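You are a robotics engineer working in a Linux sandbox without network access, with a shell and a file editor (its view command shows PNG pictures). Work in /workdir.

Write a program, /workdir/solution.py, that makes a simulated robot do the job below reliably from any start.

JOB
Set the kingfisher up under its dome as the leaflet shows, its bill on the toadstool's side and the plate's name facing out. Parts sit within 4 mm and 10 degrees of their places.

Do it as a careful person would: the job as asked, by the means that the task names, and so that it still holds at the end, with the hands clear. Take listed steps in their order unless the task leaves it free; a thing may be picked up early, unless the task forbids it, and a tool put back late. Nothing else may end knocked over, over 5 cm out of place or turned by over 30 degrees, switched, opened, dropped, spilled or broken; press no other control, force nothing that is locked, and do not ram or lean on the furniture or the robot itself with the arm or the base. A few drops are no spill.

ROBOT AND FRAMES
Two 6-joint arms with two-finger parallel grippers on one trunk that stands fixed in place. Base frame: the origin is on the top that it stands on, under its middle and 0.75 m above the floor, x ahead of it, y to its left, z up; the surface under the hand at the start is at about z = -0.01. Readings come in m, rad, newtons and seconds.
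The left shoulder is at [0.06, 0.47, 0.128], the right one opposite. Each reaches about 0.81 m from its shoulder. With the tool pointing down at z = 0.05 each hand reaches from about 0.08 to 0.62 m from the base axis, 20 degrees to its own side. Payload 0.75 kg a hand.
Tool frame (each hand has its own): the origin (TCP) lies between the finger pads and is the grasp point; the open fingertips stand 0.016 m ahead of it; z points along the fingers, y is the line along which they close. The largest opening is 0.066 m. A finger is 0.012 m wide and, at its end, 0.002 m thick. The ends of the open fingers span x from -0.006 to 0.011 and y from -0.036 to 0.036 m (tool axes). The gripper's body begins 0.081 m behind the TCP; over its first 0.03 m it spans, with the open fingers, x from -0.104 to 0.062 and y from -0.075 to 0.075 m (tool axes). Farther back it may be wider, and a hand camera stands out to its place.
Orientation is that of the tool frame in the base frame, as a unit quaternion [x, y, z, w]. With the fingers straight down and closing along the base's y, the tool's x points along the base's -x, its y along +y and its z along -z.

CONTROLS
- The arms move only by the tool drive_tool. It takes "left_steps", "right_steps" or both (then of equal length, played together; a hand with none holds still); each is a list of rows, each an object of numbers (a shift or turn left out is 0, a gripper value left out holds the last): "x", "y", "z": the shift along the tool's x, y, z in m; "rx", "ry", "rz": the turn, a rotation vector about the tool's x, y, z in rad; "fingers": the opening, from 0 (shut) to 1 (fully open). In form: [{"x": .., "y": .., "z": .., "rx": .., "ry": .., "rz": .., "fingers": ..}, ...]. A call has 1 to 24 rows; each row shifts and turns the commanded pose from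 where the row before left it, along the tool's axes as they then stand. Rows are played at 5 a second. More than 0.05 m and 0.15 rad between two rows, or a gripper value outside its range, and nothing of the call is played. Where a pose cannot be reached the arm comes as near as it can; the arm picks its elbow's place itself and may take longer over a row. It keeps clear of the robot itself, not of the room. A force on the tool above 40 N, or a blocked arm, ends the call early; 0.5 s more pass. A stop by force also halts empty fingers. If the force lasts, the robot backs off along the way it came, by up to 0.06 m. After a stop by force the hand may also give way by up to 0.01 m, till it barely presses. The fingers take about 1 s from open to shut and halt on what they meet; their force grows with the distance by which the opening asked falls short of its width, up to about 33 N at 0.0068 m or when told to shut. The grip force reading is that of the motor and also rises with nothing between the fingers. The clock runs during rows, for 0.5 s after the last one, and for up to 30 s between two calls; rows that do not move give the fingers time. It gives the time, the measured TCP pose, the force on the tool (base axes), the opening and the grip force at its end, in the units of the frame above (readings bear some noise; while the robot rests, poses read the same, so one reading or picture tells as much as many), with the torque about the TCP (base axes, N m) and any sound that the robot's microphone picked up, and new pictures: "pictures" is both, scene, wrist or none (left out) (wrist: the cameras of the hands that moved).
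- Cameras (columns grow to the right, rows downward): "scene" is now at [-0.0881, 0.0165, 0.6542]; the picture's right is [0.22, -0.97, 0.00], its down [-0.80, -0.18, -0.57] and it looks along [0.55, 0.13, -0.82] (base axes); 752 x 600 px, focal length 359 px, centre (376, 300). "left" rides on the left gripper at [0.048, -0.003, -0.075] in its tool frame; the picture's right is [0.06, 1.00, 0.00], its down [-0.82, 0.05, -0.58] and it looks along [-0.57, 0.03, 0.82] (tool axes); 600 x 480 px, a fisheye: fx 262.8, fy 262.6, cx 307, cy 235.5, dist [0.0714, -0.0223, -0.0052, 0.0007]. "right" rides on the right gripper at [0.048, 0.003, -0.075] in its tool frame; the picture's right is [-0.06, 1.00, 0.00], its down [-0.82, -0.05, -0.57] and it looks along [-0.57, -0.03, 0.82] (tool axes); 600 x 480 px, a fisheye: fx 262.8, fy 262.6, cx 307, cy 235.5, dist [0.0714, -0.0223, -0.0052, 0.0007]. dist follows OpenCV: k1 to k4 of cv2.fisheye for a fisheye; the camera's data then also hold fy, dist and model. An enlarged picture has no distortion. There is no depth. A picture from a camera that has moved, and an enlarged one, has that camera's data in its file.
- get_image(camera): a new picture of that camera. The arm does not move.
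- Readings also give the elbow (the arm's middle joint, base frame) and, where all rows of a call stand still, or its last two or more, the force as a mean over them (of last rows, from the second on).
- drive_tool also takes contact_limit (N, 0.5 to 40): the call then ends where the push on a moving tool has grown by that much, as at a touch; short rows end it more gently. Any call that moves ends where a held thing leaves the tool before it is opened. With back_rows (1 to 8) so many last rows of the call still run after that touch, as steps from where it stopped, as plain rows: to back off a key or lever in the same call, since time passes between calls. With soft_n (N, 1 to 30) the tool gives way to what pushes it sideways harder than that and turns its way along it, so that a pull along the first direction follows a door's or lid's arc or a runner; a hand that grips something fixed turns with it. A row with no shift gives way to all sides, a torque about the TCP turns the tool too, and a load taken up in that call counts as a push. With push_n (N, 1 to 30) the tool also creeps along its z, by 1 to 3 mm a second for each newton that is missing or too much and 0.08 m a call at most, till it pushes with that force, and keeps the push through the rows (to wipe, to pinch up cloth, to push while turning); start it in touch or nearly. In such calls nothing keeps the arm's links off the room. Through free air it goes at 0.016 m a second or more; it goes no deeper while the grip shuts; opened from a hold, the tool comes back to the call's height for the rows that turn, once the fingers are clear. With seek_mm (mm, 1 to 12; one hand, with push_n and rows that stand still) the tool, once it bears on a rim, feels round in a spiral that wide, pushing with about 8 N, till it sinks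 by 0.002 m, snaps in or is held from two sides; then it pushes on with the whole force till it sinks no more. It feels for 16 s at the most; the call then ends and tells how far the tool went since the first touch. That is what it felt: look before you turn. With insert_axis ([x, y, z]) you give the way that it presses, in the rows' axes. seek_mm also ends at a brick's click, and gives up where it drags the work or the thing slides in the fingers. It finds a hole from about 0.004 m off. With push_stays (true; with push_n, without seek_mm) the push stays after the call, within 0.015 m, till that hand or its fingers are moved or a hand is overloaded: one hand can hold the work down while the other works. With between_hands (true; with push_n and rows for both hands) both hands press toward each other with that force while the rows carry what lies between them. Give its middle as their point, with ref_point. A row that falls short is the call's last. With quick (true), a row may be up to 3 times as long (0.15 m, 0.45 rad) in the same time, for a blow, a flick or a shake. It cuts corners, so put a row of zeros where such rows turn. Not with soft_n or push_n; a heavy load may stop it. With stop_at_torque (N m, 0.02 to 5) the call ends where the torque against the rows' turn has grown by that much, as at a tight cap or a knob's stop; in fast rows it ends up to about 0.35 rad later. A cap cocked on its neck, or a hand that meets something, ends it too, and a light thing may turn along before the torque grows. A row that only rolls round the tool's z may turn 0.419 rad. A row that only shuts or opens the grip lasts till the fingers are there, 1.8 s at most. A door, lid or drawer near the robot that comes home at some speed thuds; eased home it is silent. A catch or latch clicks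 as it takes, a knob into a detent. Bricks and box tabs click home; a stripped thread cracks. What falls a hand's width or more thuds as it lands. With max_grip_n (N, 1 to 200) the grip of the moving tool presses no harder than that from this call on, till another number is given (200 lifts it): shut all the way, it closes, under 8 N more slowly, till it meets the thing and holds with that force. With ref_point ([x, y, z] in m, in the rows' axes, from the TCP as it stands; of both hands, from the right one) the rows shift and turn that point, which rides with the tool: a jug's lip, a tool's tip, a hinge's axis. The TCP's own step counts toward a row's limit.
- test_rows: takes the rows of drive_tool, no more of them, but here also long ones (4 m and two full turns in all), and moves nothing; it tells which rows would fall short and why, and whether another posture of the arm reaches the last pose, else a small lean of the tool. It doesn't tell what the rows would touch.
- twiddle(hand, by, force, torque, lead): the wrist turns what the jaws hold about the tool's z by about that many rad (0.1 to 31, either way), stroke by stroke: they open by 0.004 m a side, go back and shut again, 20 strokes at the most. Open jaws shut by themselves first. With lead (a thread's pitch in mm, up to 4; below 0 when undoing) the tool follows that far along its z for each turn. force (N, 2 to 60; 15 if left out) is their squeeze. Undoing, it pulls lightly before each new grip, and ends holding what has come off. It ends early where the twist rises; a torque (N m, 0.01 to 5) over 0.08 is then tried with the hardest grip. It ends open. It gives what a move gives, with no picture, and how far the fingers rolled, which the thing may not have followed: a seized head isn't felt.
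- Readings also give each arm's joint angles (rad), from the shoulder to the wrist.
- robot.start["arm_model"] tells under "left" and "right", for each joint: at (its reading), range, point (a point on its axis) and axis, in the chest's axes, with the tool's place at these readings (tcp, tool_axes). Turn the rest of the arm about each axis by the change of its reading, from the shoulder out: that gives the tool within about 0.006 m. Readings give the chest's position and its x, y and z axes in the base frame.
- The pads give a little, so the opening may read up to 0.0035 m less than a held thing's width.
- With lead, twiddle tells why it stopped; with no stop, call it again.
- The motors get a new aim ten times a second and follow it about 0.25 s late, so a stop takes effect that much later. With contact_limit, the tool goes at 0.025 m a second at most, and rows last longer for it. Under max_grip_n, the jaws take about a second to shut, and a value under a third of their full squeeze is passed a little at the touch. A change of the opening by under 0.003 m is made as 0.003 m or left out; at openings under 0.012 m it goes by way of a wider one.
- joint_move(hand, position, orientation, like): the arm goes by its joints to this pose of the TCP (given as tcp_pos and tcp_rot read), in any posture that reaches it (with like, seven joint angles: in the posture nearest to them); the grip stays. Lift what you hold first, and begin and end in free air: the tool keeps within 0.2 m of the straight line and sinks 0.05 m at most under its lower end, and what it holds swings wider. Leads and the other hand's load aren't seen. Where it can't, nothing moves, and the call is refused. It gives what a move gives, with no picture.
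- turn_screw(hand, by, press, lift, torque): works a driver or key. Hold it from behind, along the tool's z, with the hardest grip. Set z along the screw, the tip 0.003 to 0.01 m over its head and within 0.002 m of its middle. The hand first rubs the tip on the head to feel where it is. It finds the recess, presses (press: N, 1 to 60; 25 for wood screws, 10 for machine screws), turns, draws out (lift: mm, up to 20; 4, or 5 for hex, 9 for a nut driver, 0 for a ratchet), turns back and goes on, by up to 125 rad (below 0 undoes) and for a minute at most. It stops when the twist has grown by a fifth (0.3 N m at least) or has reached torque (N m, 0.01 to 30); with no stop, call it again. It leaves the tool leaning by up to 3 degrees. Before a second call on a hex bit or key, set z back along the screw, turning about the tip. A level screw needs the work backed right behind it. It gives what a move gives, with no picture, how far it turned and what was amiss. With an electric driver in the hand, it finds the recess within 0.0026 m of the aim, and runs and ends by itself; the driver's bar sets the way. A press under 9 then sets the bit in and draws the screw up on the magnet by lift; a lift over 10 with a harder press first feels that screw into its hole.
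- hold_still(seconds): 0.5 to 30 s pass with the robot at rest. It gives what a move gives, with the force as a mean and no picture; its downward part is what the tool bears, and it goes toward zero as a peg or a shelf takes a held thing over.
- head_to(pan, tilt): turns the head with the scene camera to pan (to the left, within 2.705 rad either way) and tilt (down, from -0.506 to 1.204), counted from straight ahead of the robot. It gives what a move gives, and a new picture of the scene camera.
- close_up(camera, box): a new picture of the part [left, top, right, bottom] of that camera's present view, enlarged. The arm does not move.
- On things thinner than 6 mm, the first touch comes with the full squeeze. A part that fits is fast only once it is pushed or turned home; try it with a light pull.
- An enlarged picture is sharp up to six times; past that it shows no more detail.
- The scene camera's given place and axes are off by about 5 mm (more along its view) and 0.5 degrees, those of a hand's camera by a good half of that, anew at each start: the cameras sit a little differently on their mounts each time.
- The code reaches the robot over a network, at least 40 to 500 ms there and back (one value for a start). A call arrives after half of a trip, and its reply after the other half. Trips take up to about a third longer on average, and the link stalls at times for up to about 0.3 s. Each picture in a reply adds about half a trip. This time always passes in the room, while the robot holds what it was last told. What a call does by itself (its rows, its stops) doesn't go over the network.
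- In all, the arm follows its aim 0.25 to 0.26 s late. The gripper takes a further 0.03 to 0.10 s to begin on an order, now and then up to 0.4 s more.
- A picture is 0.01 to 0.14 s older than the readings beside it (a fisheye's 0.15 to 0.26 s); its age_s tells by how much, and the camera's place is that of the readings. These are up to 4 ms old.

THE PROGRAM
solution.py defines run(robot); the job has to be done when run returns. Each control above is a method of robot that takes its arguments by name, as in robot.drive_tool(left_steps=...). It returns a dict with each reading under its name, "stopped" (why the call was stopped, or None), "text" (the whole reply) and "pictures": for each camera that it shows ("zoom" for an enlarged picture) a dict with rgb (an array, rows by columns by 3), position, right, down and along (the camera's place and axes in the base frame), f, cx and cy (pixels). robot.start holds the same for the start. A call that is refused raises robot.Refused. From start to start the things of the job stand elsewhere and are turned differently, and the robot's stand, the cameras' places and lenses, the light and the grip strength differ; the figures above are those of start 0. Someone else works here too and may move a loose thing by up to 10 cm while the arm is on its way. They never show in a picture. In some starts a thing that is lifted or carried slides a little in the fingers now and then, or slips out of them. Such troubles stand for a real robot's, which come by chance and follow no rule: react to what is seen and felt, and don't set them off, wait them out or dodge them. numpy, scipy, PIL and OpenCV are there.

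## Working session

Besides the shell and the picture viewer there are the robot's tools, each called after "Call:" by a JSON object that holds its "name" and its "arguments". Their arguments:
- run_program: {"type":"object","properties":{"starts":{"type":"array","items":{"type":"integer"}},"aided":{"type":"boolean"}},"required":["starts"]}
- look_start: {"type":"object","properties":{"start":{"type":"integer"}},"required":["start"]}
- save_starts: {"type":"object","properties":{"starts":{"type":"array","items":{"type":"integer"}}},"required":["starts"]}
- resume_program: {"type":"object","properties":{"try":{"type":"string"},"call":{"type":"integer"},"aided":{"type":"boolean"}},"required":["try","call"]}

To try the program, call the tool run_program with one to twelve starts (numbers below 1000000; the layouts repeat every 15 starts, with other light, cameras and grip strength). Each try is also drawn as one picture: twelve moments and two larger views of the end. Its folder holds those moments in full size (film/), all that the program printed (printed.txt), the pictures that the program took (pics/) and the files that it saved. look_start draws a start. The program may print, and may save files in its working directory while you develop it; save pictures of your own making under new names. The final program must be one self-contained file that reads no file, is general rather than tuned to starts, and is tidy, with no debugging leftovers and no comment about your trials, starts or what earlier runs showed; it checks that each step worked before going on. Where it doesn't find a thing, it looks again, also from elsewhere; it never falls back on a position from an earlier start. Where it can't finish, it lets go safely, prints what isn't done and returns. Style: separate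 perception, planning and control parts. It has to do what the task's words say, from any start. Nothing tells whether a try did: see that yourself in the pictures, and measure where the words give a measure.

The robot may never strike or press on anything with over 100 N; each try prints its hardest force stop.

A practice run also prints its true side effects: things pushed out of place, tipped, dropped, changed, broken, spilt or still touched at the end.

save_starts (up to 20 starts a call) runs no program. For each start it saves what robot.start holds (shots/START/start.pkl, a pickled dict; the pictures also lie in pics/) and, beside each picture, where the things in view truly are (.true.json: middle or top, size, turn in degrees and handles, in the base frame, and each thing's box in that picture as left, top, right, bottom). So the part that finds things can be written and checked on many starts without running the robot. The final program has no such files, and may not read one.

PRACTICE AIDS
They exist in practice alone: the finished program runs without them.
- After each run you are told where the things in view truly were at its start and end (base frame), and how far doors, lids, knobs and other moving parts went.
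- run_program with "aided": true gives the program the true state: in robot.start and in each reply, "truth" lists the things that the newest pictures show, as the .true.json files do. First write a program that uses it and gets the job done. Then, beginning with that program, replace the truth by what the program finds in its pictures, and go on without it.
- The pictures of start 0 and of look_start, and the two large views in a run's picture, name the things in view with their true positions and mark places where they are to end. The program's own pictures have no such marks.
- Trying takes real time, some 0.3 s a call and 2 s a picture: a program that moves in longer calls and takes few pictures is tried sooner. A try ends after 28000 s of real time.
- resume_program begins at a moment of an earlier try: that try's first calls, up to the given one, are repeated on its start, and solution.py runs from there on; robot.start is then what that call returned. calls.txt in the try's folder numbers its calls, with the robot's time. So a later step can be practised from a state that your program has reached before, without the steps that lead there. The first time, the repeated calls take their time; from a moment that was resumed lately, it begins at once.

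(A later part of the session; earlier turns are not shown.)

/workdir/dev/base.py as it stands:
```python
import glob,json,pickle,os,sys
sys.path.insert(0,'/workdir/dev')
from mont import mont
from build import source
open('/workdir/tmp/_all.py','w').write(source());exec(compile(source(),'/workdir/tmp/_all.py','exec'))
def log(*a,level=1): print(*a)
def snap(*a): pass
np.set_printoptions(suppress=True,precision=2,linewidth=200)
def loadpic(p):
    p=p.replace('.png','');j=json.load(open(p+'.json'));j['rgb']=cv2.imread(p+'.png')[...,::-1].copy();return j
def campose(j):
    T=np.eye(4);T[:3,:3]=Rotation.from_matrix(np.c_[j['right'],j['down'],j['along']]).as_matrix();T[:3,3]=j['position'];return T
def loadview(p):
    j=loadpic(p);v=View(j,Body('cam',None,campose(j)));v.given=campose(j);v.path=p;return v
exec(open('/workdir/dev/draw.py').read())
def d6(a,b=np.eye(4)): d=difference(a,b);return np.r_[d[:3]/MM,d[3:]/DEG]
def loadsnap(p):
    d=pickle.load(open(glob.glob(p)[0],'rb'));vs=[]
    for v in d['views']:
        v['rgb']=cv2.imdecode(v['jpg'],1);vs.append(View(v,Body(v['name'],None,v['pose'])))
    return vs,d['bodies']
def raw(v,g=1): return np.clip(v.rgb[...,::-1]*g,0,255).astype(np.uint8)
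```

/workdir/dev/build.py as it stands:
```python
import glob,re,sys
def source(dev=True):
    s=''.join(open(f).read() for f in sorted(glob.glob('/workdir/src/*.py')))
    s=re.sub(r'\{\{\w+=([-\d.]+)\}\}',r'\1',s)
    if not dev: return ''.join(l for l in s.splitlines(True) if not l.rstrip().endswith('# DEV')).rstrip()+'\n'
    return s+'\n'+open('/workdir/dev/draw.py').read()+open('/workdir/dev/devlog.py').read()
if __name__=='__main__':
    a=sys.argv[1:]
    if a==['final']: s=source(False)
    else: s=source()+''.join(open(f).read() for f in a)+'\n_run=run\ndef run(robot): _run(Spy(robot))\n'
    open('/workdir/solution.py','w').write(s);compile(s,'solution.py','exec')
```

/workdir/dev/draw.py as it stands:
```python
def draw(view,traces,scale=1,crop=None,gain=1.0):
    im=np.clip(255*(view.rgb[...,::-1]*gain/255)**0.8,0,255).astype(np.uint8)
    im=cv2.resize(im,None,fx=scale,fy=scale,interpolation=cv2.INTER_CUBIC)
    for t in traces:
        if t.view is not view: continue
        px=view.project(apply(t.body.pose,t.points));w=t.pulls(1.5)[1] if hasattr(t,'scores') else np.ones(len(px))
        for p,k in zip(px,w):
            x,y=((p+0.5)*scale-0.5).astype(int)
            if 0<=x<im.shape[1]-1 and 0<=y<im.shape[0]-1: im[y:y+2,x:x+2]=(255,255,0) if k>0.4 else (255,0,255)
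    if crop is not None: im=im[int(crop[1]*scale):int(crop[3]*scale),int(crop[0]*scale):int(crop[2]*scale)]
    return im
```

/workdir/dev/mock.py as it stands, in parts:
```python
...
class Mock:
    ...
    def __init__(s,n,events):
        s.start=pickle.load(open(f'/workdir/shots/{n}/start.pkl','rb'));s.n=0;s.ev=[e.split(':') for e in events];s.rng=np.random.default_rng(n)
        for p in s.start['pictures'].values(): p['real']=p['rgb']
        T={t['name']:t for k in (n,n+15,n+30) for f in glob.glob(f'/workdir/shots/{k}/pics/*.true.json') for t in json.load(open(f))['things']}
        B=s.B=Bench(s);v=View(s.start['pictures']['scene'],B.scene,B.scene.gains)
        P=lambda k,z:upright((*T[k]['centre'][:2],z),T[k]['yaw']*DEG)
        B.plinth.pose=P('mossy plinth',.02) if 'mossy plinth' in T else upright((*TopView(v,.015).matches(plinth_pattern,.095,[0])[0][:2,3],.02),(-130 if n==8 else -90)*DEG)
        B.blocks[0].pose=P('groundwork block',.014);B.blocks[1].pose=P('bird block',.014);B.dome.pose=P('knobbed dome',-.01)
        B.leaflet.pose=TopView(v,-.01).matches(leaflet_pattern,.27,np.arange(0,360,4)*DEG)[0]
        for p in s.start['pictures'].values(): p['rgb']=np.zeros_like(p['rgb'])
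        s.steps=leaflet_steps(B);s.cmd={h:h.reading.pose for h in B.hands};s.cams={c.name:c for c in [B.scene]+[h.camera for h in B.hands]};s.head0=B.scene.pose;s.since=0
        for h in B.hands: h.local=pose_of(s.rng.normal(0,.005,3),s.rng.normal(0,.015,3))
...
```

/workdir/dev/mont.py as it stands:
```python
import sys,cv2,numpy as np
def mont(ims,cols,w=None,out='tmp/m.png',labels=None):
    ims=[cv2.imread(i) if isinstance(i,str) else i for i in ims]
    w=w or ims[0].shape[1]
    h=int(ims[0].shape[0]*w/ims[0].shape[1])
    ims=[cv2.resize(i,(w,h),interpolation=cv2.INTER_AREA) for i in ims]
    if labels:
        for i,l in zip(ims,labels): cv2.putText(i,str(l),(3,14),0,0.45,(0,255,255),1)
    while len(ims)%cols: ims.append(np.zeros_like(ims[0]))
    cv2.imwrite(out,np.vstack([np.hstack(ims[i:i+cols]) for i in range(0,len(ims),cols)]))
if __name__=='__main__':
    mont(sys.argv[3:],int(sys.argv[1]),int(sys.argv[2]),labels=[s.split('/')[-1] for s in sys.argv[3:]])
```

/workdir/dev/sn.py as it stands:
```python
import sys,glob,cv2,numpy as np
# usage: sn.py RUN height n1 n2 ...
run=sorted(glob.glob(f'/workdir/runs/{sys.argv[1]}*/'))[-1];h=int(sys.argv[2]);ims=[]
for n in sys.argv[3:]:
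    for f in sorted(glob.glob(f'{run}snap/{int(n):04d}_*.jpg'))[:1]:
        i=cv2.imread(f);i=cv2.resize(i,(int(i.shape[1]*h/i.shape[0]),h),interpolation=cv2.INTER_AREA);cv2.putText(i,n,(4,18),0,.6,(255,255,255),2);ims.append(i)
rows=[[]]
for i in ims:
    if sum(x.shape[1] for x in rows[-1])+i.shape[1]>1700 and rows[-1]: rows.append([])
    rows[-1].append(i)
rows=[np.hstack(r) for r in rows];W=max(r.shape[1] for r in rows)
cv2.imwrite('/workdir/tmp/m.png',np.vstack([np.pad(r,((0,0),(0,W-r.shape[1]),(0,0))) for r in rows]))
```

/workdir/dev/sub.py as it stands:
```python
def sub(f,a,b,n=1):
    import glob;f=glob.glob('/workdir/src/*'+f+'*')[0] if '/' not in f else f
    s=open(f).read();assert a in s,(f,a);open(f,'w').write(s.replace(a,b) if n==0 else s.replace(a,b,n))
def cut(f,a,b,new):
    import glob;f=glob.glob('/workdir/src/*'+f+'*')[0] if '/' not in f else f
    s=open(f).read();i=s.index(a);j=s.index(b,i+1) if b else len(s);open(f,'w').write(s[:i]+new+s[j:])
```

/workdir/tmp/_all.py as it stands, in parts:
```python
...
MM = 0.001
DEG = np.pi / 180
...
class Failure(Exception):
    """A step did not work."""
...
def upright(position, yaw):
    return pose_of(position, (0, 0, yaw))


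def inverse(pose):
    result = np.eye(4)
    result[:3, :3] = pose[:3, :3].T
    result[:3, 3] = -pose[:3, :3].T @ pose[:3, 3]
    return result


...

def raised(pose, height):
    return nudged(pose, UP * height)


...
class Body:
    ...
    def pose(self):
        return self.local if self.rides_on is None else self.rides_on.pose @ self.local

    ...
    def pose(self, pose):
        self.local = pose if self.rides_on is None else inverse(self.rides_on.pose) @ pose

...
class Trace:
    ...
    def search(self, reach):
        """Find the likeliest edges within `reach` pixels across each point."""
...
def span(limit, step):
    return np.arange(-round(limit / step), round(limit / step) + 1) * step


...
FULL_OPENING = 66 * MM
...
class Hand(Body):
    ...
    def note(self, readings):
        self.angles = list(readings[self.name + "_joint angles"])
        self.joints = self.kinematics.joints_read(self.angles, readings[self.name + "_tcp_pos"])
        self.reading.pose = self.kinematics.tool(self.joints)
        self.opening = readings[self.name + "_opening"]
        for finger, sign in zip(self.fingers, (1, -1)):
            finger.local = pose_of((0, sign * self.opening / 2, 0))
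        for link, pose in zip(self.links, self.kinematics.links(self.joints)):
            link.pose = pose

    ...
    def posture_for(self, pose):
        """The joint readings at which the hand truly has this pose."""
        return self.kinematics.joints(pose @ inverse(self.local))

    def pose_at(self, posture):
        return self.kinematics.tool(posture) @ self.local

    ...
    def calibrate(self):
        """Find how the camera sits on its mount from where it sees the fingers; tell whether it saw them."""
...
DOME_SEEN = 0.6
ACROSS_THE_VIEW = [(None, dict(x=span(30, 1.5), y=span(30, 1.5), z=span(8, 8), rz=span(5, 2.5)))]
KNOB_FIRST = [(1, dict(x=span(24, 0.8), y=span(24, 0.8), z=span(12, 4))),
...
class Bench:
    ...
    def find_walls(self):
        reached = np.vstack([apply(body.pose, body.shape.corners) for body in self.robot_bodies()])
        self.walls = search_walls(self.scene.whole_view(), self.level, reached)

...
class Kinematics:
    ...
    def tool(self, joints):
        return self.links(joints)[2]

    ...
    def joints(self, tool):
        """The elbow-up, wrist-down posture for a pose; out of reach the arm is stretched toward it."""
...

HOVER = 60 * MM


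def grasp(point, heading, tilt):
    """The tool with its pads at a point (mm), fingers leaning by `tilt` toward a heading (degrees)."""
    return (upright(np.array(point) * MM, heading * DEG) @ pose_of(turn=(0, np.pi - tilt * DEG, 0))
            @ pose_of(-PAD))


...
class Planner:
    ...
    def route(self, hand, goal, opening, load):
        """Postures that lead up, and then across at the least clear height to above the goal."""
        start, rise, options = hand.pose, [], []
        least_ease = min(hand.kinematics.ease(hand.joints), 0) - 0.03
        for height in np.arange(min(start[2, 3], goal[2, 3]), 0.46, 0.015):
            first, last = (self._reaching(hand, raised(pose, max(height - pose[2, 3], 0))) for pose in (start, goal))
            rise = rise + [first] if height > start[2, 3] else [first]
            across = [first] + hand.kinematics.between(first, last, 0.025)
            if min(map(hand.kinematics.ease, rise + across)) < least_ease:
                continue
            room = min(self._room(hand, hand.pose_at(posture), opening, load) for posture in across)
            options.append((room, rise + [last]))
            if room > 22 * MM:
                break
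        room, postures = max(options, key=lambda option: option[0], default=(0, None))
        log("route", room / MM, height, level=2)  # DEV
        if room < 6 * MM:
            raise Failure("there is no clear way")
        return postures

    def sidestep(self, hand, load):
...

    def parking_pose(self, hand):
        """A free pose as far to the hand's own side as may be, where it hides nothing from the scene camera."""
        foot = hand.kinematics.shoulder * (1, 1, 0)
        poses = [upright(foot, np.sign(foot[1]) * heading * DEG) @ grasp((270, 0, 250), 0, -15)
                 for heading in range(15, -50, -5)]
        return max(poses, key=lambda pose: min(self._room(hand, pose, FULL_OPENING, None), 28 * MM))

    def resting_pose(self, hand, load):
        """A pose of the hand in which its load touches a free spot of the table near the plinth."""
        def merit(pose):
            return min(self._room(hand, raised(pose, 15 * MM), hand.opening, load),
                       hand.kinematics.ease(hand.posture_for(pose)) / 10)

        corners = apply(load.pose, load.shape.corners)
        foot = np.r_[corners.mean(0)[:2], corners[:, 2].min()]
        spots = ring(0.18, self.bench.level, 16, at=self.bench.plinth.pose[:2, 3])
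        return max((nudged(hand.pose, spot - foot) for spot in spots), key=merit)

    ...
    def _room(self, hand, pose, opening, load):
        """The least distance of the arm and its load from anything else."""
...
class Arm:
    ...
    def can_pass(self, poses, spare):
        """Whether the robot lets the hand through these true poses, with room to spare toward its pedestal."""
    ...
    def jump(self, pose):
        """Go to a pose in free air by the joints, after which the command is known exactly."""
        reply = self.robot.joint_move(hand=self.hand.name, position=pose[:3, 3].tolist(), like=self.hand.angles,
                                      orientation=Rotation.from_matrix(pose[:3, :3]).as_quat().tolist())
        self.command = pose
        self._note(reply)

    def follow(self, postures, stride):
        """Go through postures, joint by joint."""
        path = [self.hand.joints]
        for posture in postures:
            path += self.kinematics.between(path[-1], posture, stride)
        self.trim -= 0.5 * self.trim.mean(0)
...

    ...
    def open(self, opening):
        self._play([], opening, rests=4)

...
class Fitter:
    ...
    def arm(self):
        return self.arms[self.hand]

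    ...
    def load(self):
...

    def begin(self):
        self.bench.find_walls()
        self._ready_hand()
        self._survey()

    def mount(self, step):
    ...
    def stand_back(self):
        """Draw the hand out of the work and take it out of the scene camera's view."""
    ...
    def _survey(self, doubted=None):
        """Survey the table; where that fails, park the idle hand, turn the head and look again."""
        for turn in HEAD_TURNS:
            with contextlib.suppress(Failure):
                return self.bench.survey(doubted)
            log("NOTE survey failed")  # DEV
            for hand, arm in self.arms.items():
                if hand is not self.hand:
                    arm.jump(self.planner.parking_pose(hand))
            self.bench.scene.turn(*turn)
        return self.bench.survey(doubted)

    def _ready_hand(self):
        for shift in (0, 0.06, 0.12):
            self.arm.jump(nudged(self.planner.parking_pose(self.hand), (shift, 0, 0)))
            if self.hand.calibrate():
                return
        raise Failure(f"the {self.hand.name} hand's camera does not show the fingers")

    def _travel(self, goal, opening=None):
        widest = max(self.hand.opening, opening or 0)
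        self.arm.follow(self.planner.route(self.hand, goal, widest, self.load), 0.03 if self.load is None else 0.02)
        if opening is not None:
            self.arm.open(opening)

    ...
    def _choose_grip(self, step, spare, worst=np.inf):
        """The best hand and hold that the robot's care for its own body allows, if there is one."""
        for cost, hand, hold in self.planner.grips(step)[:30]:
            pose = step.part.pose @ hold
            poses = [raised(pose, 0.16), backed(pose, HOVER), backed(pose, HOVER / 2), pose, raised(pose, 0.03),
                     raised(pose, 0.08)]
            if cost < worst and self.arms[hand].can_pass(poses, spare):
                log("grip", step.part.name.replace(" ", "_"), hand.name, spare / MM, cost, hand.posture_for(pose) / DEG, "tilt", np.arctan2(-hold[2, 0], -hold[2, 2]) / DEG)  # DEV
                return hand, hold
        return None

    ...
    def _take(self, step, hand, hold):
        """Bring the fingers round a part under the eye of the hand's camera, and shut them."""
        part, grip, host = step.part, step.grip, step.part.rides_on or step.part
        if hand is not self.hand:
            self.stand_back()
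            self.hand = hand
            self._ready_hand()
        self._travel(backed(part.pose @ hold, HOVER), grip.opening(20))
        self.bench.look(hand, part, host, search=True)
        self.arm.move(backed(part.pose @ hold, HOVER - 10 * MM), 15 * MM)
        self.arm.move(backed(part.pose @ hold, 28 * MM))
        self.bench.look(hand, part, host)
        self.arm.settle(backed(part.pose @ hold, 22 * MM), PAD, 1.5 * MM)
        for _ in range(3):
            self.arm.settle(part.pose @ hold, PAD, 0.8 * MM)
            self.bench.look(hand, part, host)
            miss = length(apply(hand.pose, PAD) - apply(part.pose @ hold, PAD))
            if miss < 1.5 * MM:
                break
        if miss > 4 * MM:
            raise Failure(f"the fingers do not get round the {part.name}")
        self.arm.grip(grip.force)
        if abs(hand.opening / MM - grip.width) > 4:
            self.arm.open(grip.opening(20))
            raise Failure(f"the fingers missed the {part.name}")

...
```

```bash
cd /workdir && cat > tmp/var.py <<'EOF'
import sys;sys.path.insert(0,'/workdir/dev')
from base import *
A=[];M=set()
for n in sorted(map(int,os.listdir('shots'))):
    s=pickle.load(open(f'/workdir/shots/{n}/start.pkl','rb'));p=s['pictures']['scene'];l=s['pictures']['left']
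    M.add((p.get('model'),p['rgb'].shape,l.get('model'),l['rgb'].shape))
    A.append([*np.multiply(s['left_tcp_pos'],1000),p['f'],l['f'],*np.multiply(p['position'],1000),*np.multiply(s['head pan, tilt'],57.3)])
    for h in('left','right'):
        q=np.array(s[h+'_joint angles'])
        if (h=='right' and abs(s['right_tcp_pos'][1]+.47)>.01) or abs(s[h+'_tcp_rot'][1])<.99 or s[h+'_opening']<.06: print(n,n%15,h,np.multiply(s[h+'_tcp_pos'],1000).round(),(q/DEG).round())
print(M);print(np.min(A,0),np.max(A,0),sep='\n')
EOF
python3 tmp/var.py; grep -h fingers runs/02[345]*/log.txt | sed 's/np.float64//g' | awk '{print $4,$5}' | tr -d '()[],' | sort -n | head -4 | tr '\n' ';'
```

```text
8 8 right [ 290. -412.  202.] [ 14. -42.   0. 134.  -0.  60.  14.]
23 8 right [ 290. -412.  202.] [ 14. -42.   0. 134.  -0.  60.  14.]
38 8 right [ 292. -412.  324.] [ 14. -38.   0. 109.   0.  81.  14.]
39 9 right [290.   6. 218.] [ 64.  47.   0.  17.   0. 117.  64.]
104 14 right [290.   1. 225.] [ 64.  47.   0.  17.   0. 118.  64.]
113 8 right [ 290. -412.  202.] [ 14. -42.   0. 134.  -0.  60.  14.]
114 9 right [290.   1. 223.] [ 64.  45.   0.  20.   0. 116.  64.]
120 0 right [290.   4. 221.] [ 64.  48.   0.  14.   0. 118.  64.]
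124 4 right [290.   6. 218.] [ 64.  48.   0.  15.   0. 118.  64.]
127 7 right [290.   4. 226.] [ 64.  47.   0.  16.   0. 117.  64.]
128 8 right [ 290. -412.  202.] [ 14. -42.   0. 134.  -0.  60.  14.]
143 8 right [ 290. -412.  202.] [ 14. -42.   0. 134.  -0.  60.  14.]
158 8 right [ 293. -412.  324.] [ 14. -38.   0. 109.  -0.  81.  14.]
173 8 right [ 293. -412.  324.] [ 14. -38.   0. 109.  -0.  81.  14.]
{(None, (600, 752, 3), 'fisheye', (480, 600, 3))}
[ 260.2   304.1   240.2   284.7   262.8  -102.6    -7.4   640.7    -6.02   49.51]
[408.4  487.5  349.9  389.5  262.8  -82.7   32.9  662.1   26.53  66.98]
0.82 0.81;0.82 0.81;0.82 0.83;0.82 0.83;
```

```bash
cd /workdir && python3 - <<'EOF'
import sys;sys.path.insert(0,'dev')
from sub import *
sub('10_','def raised(','''def carried(pose, origin, target):
    """The pose shifted and turned, along the base's axes, as far as `target` is from `origin`."""
    result = target @ inverse(origin) @ pose
    result[:3, 3] = (pose + target - origin)[:3, 3]
    return result


def raised(''')
sub('40_','''        self.reading.pose = self.kinematics.tool(self.joints)
''','''        self.reading.pose, self.pose = self.kinematics.tool(self.joints), self.pose_at(self.joints)
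''')
sub('40_','self.kinematics.joints(pose @ inverse(self.local))','self.kinematics.joints(carried(pose, self.pose, self.reading.pose))')
sub('40_','self.kinematics.tool(posture) @ self.local','carried(self.kinematics.tool(posture), self.reading.pose, self.pose)')
sub('45_','x=span(30, 1.5), y=span(30, 1.5), z=span(8, 8)','x=span(36, 1.5), y=span(36, 1.5), z=span(8, 8)')
cut('55_','    def parking_pose(','    def resting_pose(','''    def parking_pose(self, hand, tilt=-15):
        """A free pose as far to the hand's own side as may be, where it hides nothing from the scene camera."""
        foot = hand.kinematics.shoulder * (1, 1, 0)
        poses = [upright(foot, np.sign(foot[1]) * heading * DEG) @ grasp((270, 0, ABOVE_ALL / MM), 0, tilt)
                 for heading in range(15, -50, -5)]
        return max(poses, key=lambda pose: min(self._room(hand, pose, FULL_OPENING, None), 28 * MM))

''')
sub('55_','HOVER = 60 * MM\n','HOVER = 60 * MM\nABOVE_ALL = 300 * MM\n')
sub('55_','''to above the goal."""''','''to above the goal, if any do."""''')
sub('55_','''        if room < 6 * MM:
            raise Failure("there is no clear way")
        return postures
''','''        return postures if room > 6 * MM else None
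''')
sub('70_','''        widest = max(self.hand.opening, opening or 0)
        self.arm.follow(self.planner.route(self.hand, goal, widest, self.load), 0.03 if self.load is None else 0.02)
''','''        route = self.planner.route(self.hand, goal, max(self.hand.opening, opening or 0), self.load)
        if route is None:
            raise Failure("there is no clear way")
        self.arm.follow(route, 0.03 if self.load is None else 0.02)
''')
sub('70_','''            if cost < worst and self.arms[hand].can_pass(poses, spare):
''','''            if (cost < worst and self.arms[hand].can_pass(poses, spare)
                    and self.planner.route(hand, poses[1], FULL_OPENING, None)):
''')
sub('70_','''        self.bench.find_walls()
        self._ready_hand()
        self._survey()
''','''        """Lift both hands over whatever stands on the table, park them, and look round."""
        self.bench.find_walls()
        for hand in reversed(self.bench.hands):
            self.hand = hand
            self._travel(raised(hand.pose, max(ABOVE_ALL - hand.pose[2, 3], 0)))
            self.stand_back()
            self._calibrate()
        self._survey()
''')
cut('70_','    def _ready_hand(','    def _travel(','''    def _calibrate(self):
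        for tilt in (-15, -30, 0):
            self.arm.jump(self.planner.parking_pose(self.hand, tilt))
            if self.hand.calibrate():
                return
        raise Failure(f"the {self.hand.name} hand's camera does not show the fingers")

''')
sub('70_','''            self.hand = hand
            self._ready_hand()
''','''            self.hand = hand
''')
sub('70_','''            for hand, arm in self.arms.items():
                if hand is not self.hand:
                    arm.jump(self.planner.parking_pose(hand))
''','')
sub('70_','where that fails, park the idle hand, turn','where that fails, turn')
sub('dev/mock.py','for k in (n,n+15,n+30)','for k in (n%15,n%15+15,n%15+30)')
EOF
grep -n "\.local" src/*.py | grep -v "self.local\|# DEV" | cut -c1-150
export OMP_NUM_THREADS=1 OPENBLAS_NUM_THREADS=1; (M=0 ONLY=56 python3 dev/mock.py 38 2>&1 | tail -n 4 | cut -c1-300) & M=1 ONLY=56 python3 dev/mock.py 120 move:dome:60:0:-90 2>&1 | tail -n 4| cut -c1-300; wait
```

```text
src/30_track.py:189:        self.expected = body.local if expected is None else expected
src/30_track.py:196:        error = difference(inverse(self.expected @ self.frame) @ self.body.local @ self.frame, np.eye(4))
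src/40_eyes.py:75:            finger.local = pose_of((0, sign * self.opening / 2, 0))
src/40_eyes.py:103:        mount = self.camera.local
src/40_eyes.py:108:            self.camera.local = mount
src/45_bench.py:120:        believed = part.rides_on, part.local
src/45_bench.py:128:        part.rides_on, part.local = believed
src/45_bench.py:147:        before = [(body, body.local) for body in (hand, part, *marks)]
src/45_bench.py:175:                body.local = local
src/55_plan.py:132:        cost, seat = self._best_seat(hand, step, inverse(step.part.local), hand.joints)
src/55_plan.py:237:            figure.append(Body(load.name, load.shape, pose @ load.local))
src/55_plan.py:259:        return (hidden_share((pose @ hand.camera.local)[:3, 3], points, screens) * (0 if dome else 0.4)
src/60_arm.py:55:            slopes = self.kinematics.slopes(self.hand.joints, apply(self.hand.local, point))
src/70_job.py:89:            self.hand.local = IDENTITY
src/70_job.py:232:            return goal @ inverse(part.local)
src/70_job.py:242:            tip = apply(step.part.local, UP * step.part.shape.corners[:, 2].min())
    return cv2.remap(image, pixels.astype(np.float32), None, cv2.INTER_LINEAR)
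           ~~~~~~~~~^^^^^^^^^^^^^^^^^^^^^^^^^^^^^^^^^^^^^^^^^^^^^^^^^^^^^^^^^^
cv2.error: OpenCV(4.12.0) /io/opencv/modules/imgproc/src/imgwarp.cpp:1713: error: (-215:Assertion failed) dst.cols < SHRT_MAX && dst.rows < SHRT_MAX && src.cols < SHRT_MAX && src.rows < SHRT_MAX in function 'remap'

    return cv2.remap(image, pixels.astype(np.float32), None, cv2.INTER_LINEAR)
           ~~~~~~~~~^^^^^^^^^^^^^^^^^^^^^^^^^^^^^^^^^^^^^^^^^^^^^^^^^^^^^^^^^^
cv2.error: OpenCV(4.12.0) /io/opencv/modules/imgproc/src/imgwarp.cpp:1713: error: (-215:Assertion failed) dst.cols < SHRT_MAX && dst.rows < SHRT_MAX && src.cols < SHRT_MAX && src.rows < SHRT_MAX in function 'remap'
```

```bash
cd /workdir && python3 - <<'EOF'
import sys;sys.path.insert(0,'dev')
from sub import *
sub('45_','x=span(36, 1.5), y=span(36, 1.5)','x=span(40, 1.8), y=span(40, 1.8)')
cut('70_','    def _calibrate(','    def _travel(','''    def _calibrate(self):
        """Let the hand's camera find the fingers, before another background if need be."""
        for tilt in (-30, 0, -15):
            if self.hand.calibrate():
                return
            self.arm.jump(self.planner.parking_pose(self.hand, tilt))

''')
EOF
export OMP_NUM_THREADS=1 OPENBLAS_NUM_THREADS=1; (M=0 ONLY=56 python3 dev/mock.py 38 2>&1 | tail -n 4 | cut -c1-300) & M=1 ONLY=56 python3 dev/mock.py 120 move:dome:50:0:-90 2>&1 | tail -n 4| cut -c1-300; wait
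```

```text
The kingfisher stands under its dome.
[1, 1, 1, 1, 1, 1, 1] 105 calls 26 s
== m0_mock
 | 16 bird_b l12 #0.06 t20  | 39 plate l12 #1.06 t0 lvv+ | 67 dome l12 #0.24 t-55 lvv+
The kingfisher stands under its dome.
[1, 1, 1, 1, 1, 1, 1] 109 calls 32 s
== m1_mock
 | 16 plate l12 #0.16 t10 lvv+ | 44 dome l12 #0.21 t-55  <53:the dome is not where it was> | 65 dome r12 #0.33 t-55 lvv+
```

```bash
cd /workdir && python3 dev/build.py && cp solution.py tmp/sol_026.py; python3 - <<'EOF'
import pickle,os
A=[]
for n in sorted(map(int,os.listdir('shots'))):
    s=pickle.load(open(f'/workdir/shots/{n}/start.pkl','rb'));p=s['pictures']['scene'];A.append((n,round(p['f']),round(s['head pan, tilt'][0]*57.3),round(p['rgb'].mean()),round(s['pictures']['left']['rgb'].mean())))
for i in (1,2,3,4): S=sorted(A,key=lambda a:a[i]);print([(a[0],a[i]) for a in S[:3]+S[-3:]])
EOF
```

```text
[(39, 285), (103, 285), (26, 286), (123, 385), (19, 388), (119, 390)]
[(117, -6), (13, -5), (103, -5), (11, 26), (126, 26), (26, 27)]
[(12, 78), (19, 90), (9, 92), (125, 147), (112, 148), (28, 152)]
[(102, 58), (9, 59), (111, 61), (108, 105), (131, 106), (100, 109)]
```

Call:
{"name": "run_program", "arguments": {"starts": [38,104,114,120,124,127,113,158]}}

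```text
start 38: the program ran to its end; ended at 665 s after 380 calls; force stops 0; side effects: none; picture: runs/028_start38/film.png
truly, at the start (base frame, m): stump middle [0.17, 0.377, 0.03], turned -134.0 degrees; bulrush middle [0.458, 0.217, 0.064], turned -153.0 degrees; bulrush middle [0.404, 0.19, 0.064], turned -153.0 degrees; toadstool middle [0.351, 0.163, 0.031], turned -153.0 degrees; wired kingfisher middle [0.13, 0.334, 0.049], turned -134.0 degrees; kingfisher plate middle [0.067, 0.269, 0.026], turned -134.0 degrees; knobbed dome middle [0.101, -0.131, 0.092], turned -142.0 degrees; groundwork block middle [0.404, 0.19, 0.009], turned -153.0 degrees; bird block middle [0.119, 0.323, 0.009], turned -134.0 degrees
truly, at the end (base frame, m): stump middle [0.169, 0.086, 0.036], turned -129.0 degrees; bulrush middle [0.185, 0.048, 0.07], turned 173.0 degrees; bulrush middle [0.215, 0.085, 0.07], turned -172.0 degrees; toadstool middle [0.156, 0.13, 0.037], turned 172.0 degrees; wired kingfisher middle [0.179, 0.098, 0.087], turned -129.0 degrees; kingfisher plate middle [0.112, 0.139, 0.025], turned -130.0 degrees; knobbed dome middle [0.174, 0.092, 0.115], turned -135.0 degrees; kingfisher leaflet middle [0.477, -0.065, 0.13], turned -130.0 degrees; bird block middle [0.124, 0.296, 0.009], turned -133.0 degrees
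The kingfisher stands under its dome.

start 104: the program ran to its end; ended at 441 s after 282 calls; force stops 0; side effects: none; picture: runs/028_start104/film.png
truly, at the start (base frame, m): stump middle [0.219, 0.452, 0.031], turned -76.0 degrees; bulrush middle [0.464, 0.429, 0.066], turned -127.0 degrees; bulrush middle [0.428, 0.381, 0.066], turned -127.0 degrees; toadstool middle [0.393, 0.333, 0.032], turned -127.0 degrees; wired kingfisher middle [0.233, 0.395, 0.051], turned -76.0 degrees; kingfisher plate middle [0.255, 0.306, 0.027], turned -76.0 degrees; knobbed dome middle [0.28, -0.055, 0.093], turned -86.0 degrees; mossy plinth middle [0.333, 0.145, 0.014], turned -91.0 degrees; groundwork block middle [0.428, 0.381, 0.011], turned -127.0 degrees; bird block middle [0.237, 0.379, 0.011], turned -76.0 degrees; kingfisher leaflet middle [0.633, 0.239, 0.131], turned -88.0 degrees
truly, at the end (base frame, m): stump middle [0.334, 0.139, 0.037], turned -92.0 degrees; bulrush middle [0.369, 0.118, 0.072], turned -167.0 degrees; bulrush middle [0.37, 0.166, 0.072], turned -168.0 degrees; toadstool middle [0.296, 0.166, 0.038], turned -150.0 degrees; wired kingfisher middle [0.334, 0.155, 0.089], turned -92.0 degrees; kingfisher plate middle [0.256, 0.147, 0.026], turned -92.0 degrees; knobbed dome middle [0.332, 0.145, 0.116], turned -57.0 degrees; bird block middle [0.236, 0.38, 0.011], turned -76.0 degrees; groundwork block middle [0.429, 0.381, 0.011], turned -128.0 degrees
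The kingfisher stands under its dome.

start 114: the program ran to its end; ended at 458 s after 294 calls; force stops 0; side effects: none; picture: runs/028_start114/film.png
truly, at the start (base frame, m): stump middle [0.22, 0.447, 0.029], turned -97.0 degrees; bulrush middle [0.387, 0.37, 0.064], turned -130.0 degrees; bulrush middle [0.348, 0.324, 0.064], turned -130.0 degrees; toadstool middle [0.309, 0.278, 0.03], turned -130.0 degrees; wired kingfisher middle [0.213, 0.388, 0.049], turned -97.0 degrees; kingfisher plate middle [0.203, 0.298, 0.025], turned -97.0 degrees; knobbed dome middle [0.262, -0.104, 0.091], turned -126.0 degrees; mossy plinth middle [0.334, 0.132, 0.012], turned -92.0 degrees; groundwork block middle [0.348, 0.324, 0.009], turned -130.0 degrees; kingfisher leaflet middle [0.578, 0.139, 0.13], turned -93.0 degrees; bird block middle [0.212, 0.373, 0.009], turned -97.0 degrees
truly, at the end (base frame, m): stump middle [0.334, 0.126, 0.035], turned -92.0 degrees; bulrush middle [0.369, 0.105, 0.07], turned -167.0 degrees; bulrush middle [0.371, 0.152, 0.07], turned -150.0 degrees; toadstool middle [0.296, 0.154, 0.036], turned -137.0 degrees; wired kingfisher middle [0.334, 0.142, 0.087], turned -92.0 degrees; kingfisher plate middle [0.256, 0.135, 0.024], turned -92.0 degrees; knobbed dome middle [0.336, 0.132, 0.114], turned -100.0 degrees; bird block middle [0.212, 0.373, 0.009], turned -97.0 degrees; groundwork block middle [0.35, 0.324, 0.009], turned -129.0 degrees
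The kingfisher stands under its dome.

start 120: the program ran to its end; ended at 454 s after 268 calls; force stops 0; side effects: none; picture: runs/028_start120/film.png
truly, at the start (base frame, m): stump middle [0.17, 0.345, 0.027], turned -101.0 degrees; bulrush middle [0.326, 0.369, 0.062], turned -109.0 degrees; bulrush middle [0.306, 0.312, 0.062], turned -109.0 degrees; toadstool middle [0.287, 0.255, 0.028], turned -109.0 degrees; wired kingfisher middle [0.159, 0.287, 0.046], turned -101.0 degrees; kingfisher plate middle [0.142, 0.197, 0.023], turned -101.0 degrees; knobbed dome middle [0.246, -0.123, 0.089], turned -120.0 degrees; mossy plinth middle [0.335, 0.099, 0.01], turned -94.0 degrees; groundwork block middle [0.306, 0.312, 0.007], turned -109.0 degrees; kingfisher leaflet middle [0.595, 0.097, 0.127], turned -84.0 degrees; bird block middle [0.156, 0.271, 0.007], turned -101.0 degrees
truly, at the end (base frame, m): stump middle [0.334, 0.093, 0.033], turned -93.0 degrees; bulrush middle [0.369, 0.071, 0.068], turned -138.0 degrees; bulrush middle [0.372, 0.119, 0.068], turned -124.0 degrees; toadstool middle [0.298, 0.121, 0.034], turned -109.0 degrees; wired kingfisher middle [0.335, 0.109, 0.084], turned -93.0 degrees; kingfisher plate middle [0.257, 0.105, 0.022], turned -93.0 degrees; knobbed dome middle [0.336, 0.099, 0.112], turned -106.0 degrees; groundwork block middle [0.306, 0.313, 0.007], turned -109.0 degrees; bird block middle [0.156, 0.272, 0.007], turned -101.0 degrees
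The kingfisher stands under its dome.

start 124: the program ran to its end; ended at 536 s after 346 calls; force stops 0; side effects: none; picture: runs/028_start124/film.png
truly, at the start (base frame, m): stump middle [0.152, 0.361, 0.025], turned -115.0 degrees; bulrush middle [0.357, 0.343, 0.059], turned -111.0 degrees; bulrush middle [0.335, 0.287, 0.059], turned -111.0 degrees; toadstool middle [0.314, 0.231, 0.026], turned -111.0 degrees; wired kingfisher middle [0.126, 0.308, 0.044], turned -115.0 degrees; kingfisher plate middle [0.088, 0.226, 0.021], turned -115.0 degrees; knobbed dome middle [0.254, -0.141, 0.087], turned -66.0 degrees; mossy plinth middle [0.303, 0.068, 0.007], turned -84.0 degrees; groundwork block middle [0.335, 0.287, 0.004], turned -111.0 degrees; kingfisher leaflet middle [0.558, 0.19, 0.125], turned -79.0 degrees; bird block middle [0.12, 0.293, 0.004], turned -115.0 degrees
truly, at the end (base frame, m): stump middle [0.303, 0.062, 0.031], turned -84.0 degrees; bulrush middle [0.342, 0.046, 0.065], turned -144.0 degrees; bulrush middle [0.336, 0.094, 0.065], turned -129.0 degrees; toadstool middle [0.263, 0.084, 0.032], turned -129.0 degrees; wired kingfisher middle [0.302, 0.078, 0.082], turned -84.0 degrees; kingfisher plate middle [0.225, 0.06, 0.02], turned -84.0 degrees; knobbed dome middle [0.305, 0.067, 0.11], turned -64.0 degrees; groundwork block middle [0.334, 0.288, 0.004], turned -111.0 degrees
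The kingfisher stands under its dome.

start 127: the program ran to its end; ended at 475 s after 282 calls; force stops 0; side effects: none; picture: runs/028_start127/film.png
truly, at the start (base frame, m): stump middle [0.112, 0.331, 0.028], turned -82.0 degrees; bulrush middle [0.234, 0.348, 0.062], turned -48.0 degrees; bulrush middle [0.274, 0.303, 0.062], turned -48.0 degrees; toadstool middle [0.314, 0.259, 0.029], turned -48.0 degrees; wired kingfisher middle [0.12, 0.272, 0.047], turned -82.0 degrees; kingfisher plate middle [0.133, 0.182, 0.024], turned -82.0 degrees; knobbed dome middle [0.242, -0.138, 0.09], turned -105.0 degrees; mossy plinth middle [0.318, 0.067, 0.01], turned -87.0 degrees; groundwork block middle [0.274, 0.303, 0.007], turned -48.0 degrees; bird block middle [0.123, 0.256, 0.007], turned -82.0 degrees; kingfisher leaflet middle [0.634, 0.155, 0.128], turned -92.0 degrees
truly, at the end (base frame, m): stump middle [0.318, 0.061, 0.034], turned -88.0 degrees; bulrush middle [0.355, 0.043, 0.068], turned -71.0 degrees; bulrush middle [0.353, 0.091, 0.068], turned -56.0 degrees; toadstool middle [0.279, 0.085, 0.035], turned -72.0 degrees; wired kingfisher middle [0.317, 0.077, 0.085], turned -88.0 degrees; kingfisher plate middle [0.24, 0.063, 0.023], turned -87.0 degrees; knobbed dome middle [0.319, 0.066, 0.113], turned -86.0 degrees; groundwork block middle [0.274, 0.303, 0.007], turned -48.0 degrees
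The kingfisher stands under its dome.

start 113: the program ran to its end; ended at 650 s after 358 calls; force stops 0; side effects: none; picture: runs/028_start113/film.png
truly, at the start (base frame, m): stump middle [0.17, 0.377, 0.027], turned -134.0 degrees; bulrush middle [0.458, 0.217, 0.061], turned -153.0 degrees; bulrush middle [0.404, 0.19, 0.061], turned -153.0 degrees; toadstool middle [0.351, 0.163, 0.028], turned -153.0 degrees; wired kingfisher middle [0.13, 0.334, 0.046], turned -134.0 degrees; kingfisher plate middle [0.067, 0.269, 0.023], turned -134.0 degrees; knobbed dome middle [0.101, -0.131, 0.089], turned -142.0 degrees; groundwork block middle [0.404, 0.19, 0.006], turned -153.0 degrees; bird block middle [0.119, 0.323, 0.006], turned -134.0 degrees; kingfisher leaflet middle [0.477, -0.065, 0.127], turned -130.0 degrees
truly, at the end (base frame, m): stump middle [0.169, 0.085, 0.033], turned -129.0 degrees; bulrush middle [0.185, 0.048, 0.067], turned 173.0 degrees; bulrush middle [0.215, 0.085, 0.067], turned -168.0 degrees; toadstool middle [0.156, 0.13, 0.034], turned -173.0 degrees; wired kingfisher middle [0.179, 0.098, 0.084], turned -129.0 degrees; kingfisher plate middle [0.112, 0.139, 0.022], turned -128.0 degrees; knobbed dome middle [0.174, 0.089, 0.112], turned 166.0 degrees; kingfisher leaflet middle [0.477, -0.065, 0.127], turned -130.0 degrees; bird block middle [0.138, 0.304, 0.006], turned -133.0 degrees
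The kingfisher stands under its dome.

start 158: the program ran to its end; ended at 612 s after 418 calls; force stops 0; side effects: none; picture: runs/028_start158/film.png
truly, at the start (base frame, m): stump middle [0.17, 0.377, 0.032], turned -134.0 degrees; bulrush middle [0.458, 0.217, 0.067], turned -153.0 degrees; bulrush middle [0.404, 0.19, 0.067], turned -153.0 degrees; toadstool middle [0.351, 0.163, 0.033], turned -153.0 degrees; wired kingfisher middle [0.13, 0.334, 0.052], turned -134.0 degrees; kingfisher plate middle [0.067, 0.269, 0.028], turned -134.0 degrees; knobbed dome middle [0.101, -0.131, 0.094], turned -142.0 degrees; bird block middle [0.119, 0.323, 0.012], turned -134.0 degrees; groundwork block middle [0.404, 0.19, 0.012], turned -153.0 degrees; mossy plinth middle [0.173, 0.091, 0.015], turned -129.0 degrees
truly, at the end (base frame, m): stump middle [0.17, 0.086, 0.038], turned -129.0 degrees; bulrush middle [0.185, 0.048, 0.073], turned 179.0 degrees; bulrush middle [0.215, 0.085, 0.073], turned -167.0 degrees; toadstool middle [0.156, 0.13, 0.039], turned -173.0 degrees; wired kingfisher middle [0.18, 0.098, 0.09], turned -129.0 degrees; kingfisher plate middle [0.112, 0.139, 0.027], turned -130.0 degrees; knobbed dome middle [0.174, 0.09, 0.117], turned -135.0 degrees; bird block middle [0.138, 0.303, 0.012], turned -133.0 degrees; kingfisher leaflet middle [0.477, -0.065, 0.133], turned -130.0 degrees
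The kingfisher stands under its dome.
```

```bash
cd /workdir && cat > dev/ev <<'EOF'
#!/bin/bash
# only the eventful steps of runs
for r in "$@"; do dev/sm $r | python3 -c "
import sys,re
for l in sys.stdin:
    if l[:2]=='==': print(l[7:].strip()[5:],end=':');continue
    print(''.join('|'+s.strip() for s in l.split('|') if re.search(r'[<(]|v-|#[1-9]|#0\.[5-9]| [lr]0 | r12|vl.*vl|llll',s)))
"; done
EOF
chmod +x dev/ev; dev/ev 028; dev/slides 025; dev/slides 028
```

```text
104:
113:|290 dome l12 #0.28 t-45  <312:the plinth is not where it was>lvvv+
114:
120:
124:
127:
158:
38:|189 bird l12 #0.08 t20 llvlvlvvv+|302 dome r12 #0.23 t-45 llvlvlvv+
025_start31 jump 7mm 2deg 
025_start32 jump 12mm 3deg 
025_start33 jump 16mm 7deg 
025_start34 jump 10mm 3deg  155:toadstool[-0.8 -1.9 2.6]Pz18 157:toadstool[ 0.6 2.4 -3.1]Hz50
025_start35 jump 11mm 5deg 
025_start36 jump 15mm 3deg 
025_start37 jump 29mm 3deg 
025_start38 jump 15mm 8deg  143:toadstool[-0.1 -3.7 3.2]Pz18 145:toadstool[ 0.1 2.4 -2.9]Hz58
025_start39 jump 18mm 8deg 
025_start40 jump 13mm 7deg 
025_start41 jump 29mm 10deg  176:toadstool[-0.2 -2.9 3.3]Pz18 186:toadstool[-0.2 3. -3.2]Hz20
025_start42 jump 27mm 4deg 
028_start104 jump 17mm 6deg 
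028_start113 jump 21mm 8deg  177:toadstool[ 0.8 -3.7 2.1]Pz18 182:toadstool[-0.2 3.3 -3.7]Hz29
028_start114 jump 7mm 4deg  132:toadstool[ 1.4 -1.6 2.7]Pz19
028_start120 jump 10mm 4deg 
028_start124 jump 16mm 4deg  255:plate[ 0.5 -2.1 4. ]Hz7
028_start127 jump 15mm 4deg 
028_start158 jump 20mm 8deg 
028_start38 jump 15mm 9deg  32:stump[0. 0. 4.6]Hz97 142:toadstool[ 1.2 -3. 3. ]Pz18 144:toadstool[ 0. 3. -3.6]Hz59
```

```bash
cd /workdir && W=170 dev/lg 028_start113 300 332 'dome sup|FAIL' | head -7; W=170 dev/lg 028_start113 170 184 'sup'; python3 dev/sn.py 028_start113 380 312 177
```

```text
302 dome sup [87] [0 0 0 0 0 0] held [0.3 -0.3 175] [9.6 5.9 -15 -0.8 2.4 0.5] 47.10 [1 -2 3]
312 dome sup [34 72 0 5 69 21 86 88] [6 -1.9 129 -0.1 -0.7 134.1] held [0.1 0.3 173.8] [10 11.8 -16.2 -1.1 2.9 1.3] 27.00 [4 -8 3]
312 FAILURE the plinth is not where it was
324 dome sup [42 74 0 10 31 31 84 87] [10.3 -2.5 153 -1.5 -4.2 75.5] held [0.1 0.3 173.9] [18.7 11.6 -11.2 2.4 3.7 3.9] 27.00 [-7 9 -12]
329 dome sup [40 71 0 0 75 8 84 89] [3.1 0.3 93.3 0.2 -0.1 73.7] held [-0.1 0.1 173.5] [19 10.4 -11.4 1.9 4 4.3] 27.00 [5 -8 -2]
174 toadstool sup [87 57] [60 -0 0.1 0.3 -0 -0] held [-0.7 -0 19.3] [3.5 -3.7 -11.2 2 -0.5 0.1] 42.90 [1 -2 3]
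177 toadstool sup [88 58] [61 3.1 18.2 -1.3 0.3 -0.3] held [0.1 -3.7 21.4] [3.8 -3.1 -11.7 2.1 -0.6 0.4] 22.80 [-0 0 -6]
179 toadstool sup [83 62 64] [-16.5 -38.4 56.2 -1.7 -0.3 -44.8] held [0.2 -4.4 22.1] [1 -10.1 -12.9 2.5 -0.6 0.1] 22.80 [3 -8 -1]
182 toadstool sup [85 55 69] [-22 -38.1 28.8 1.4 0.3 -45] held [0 -1.1 18.4] [0.6 -8.6 -12.8 2 -0.5 -0.1] 22.80 [2 -8 -2]
```

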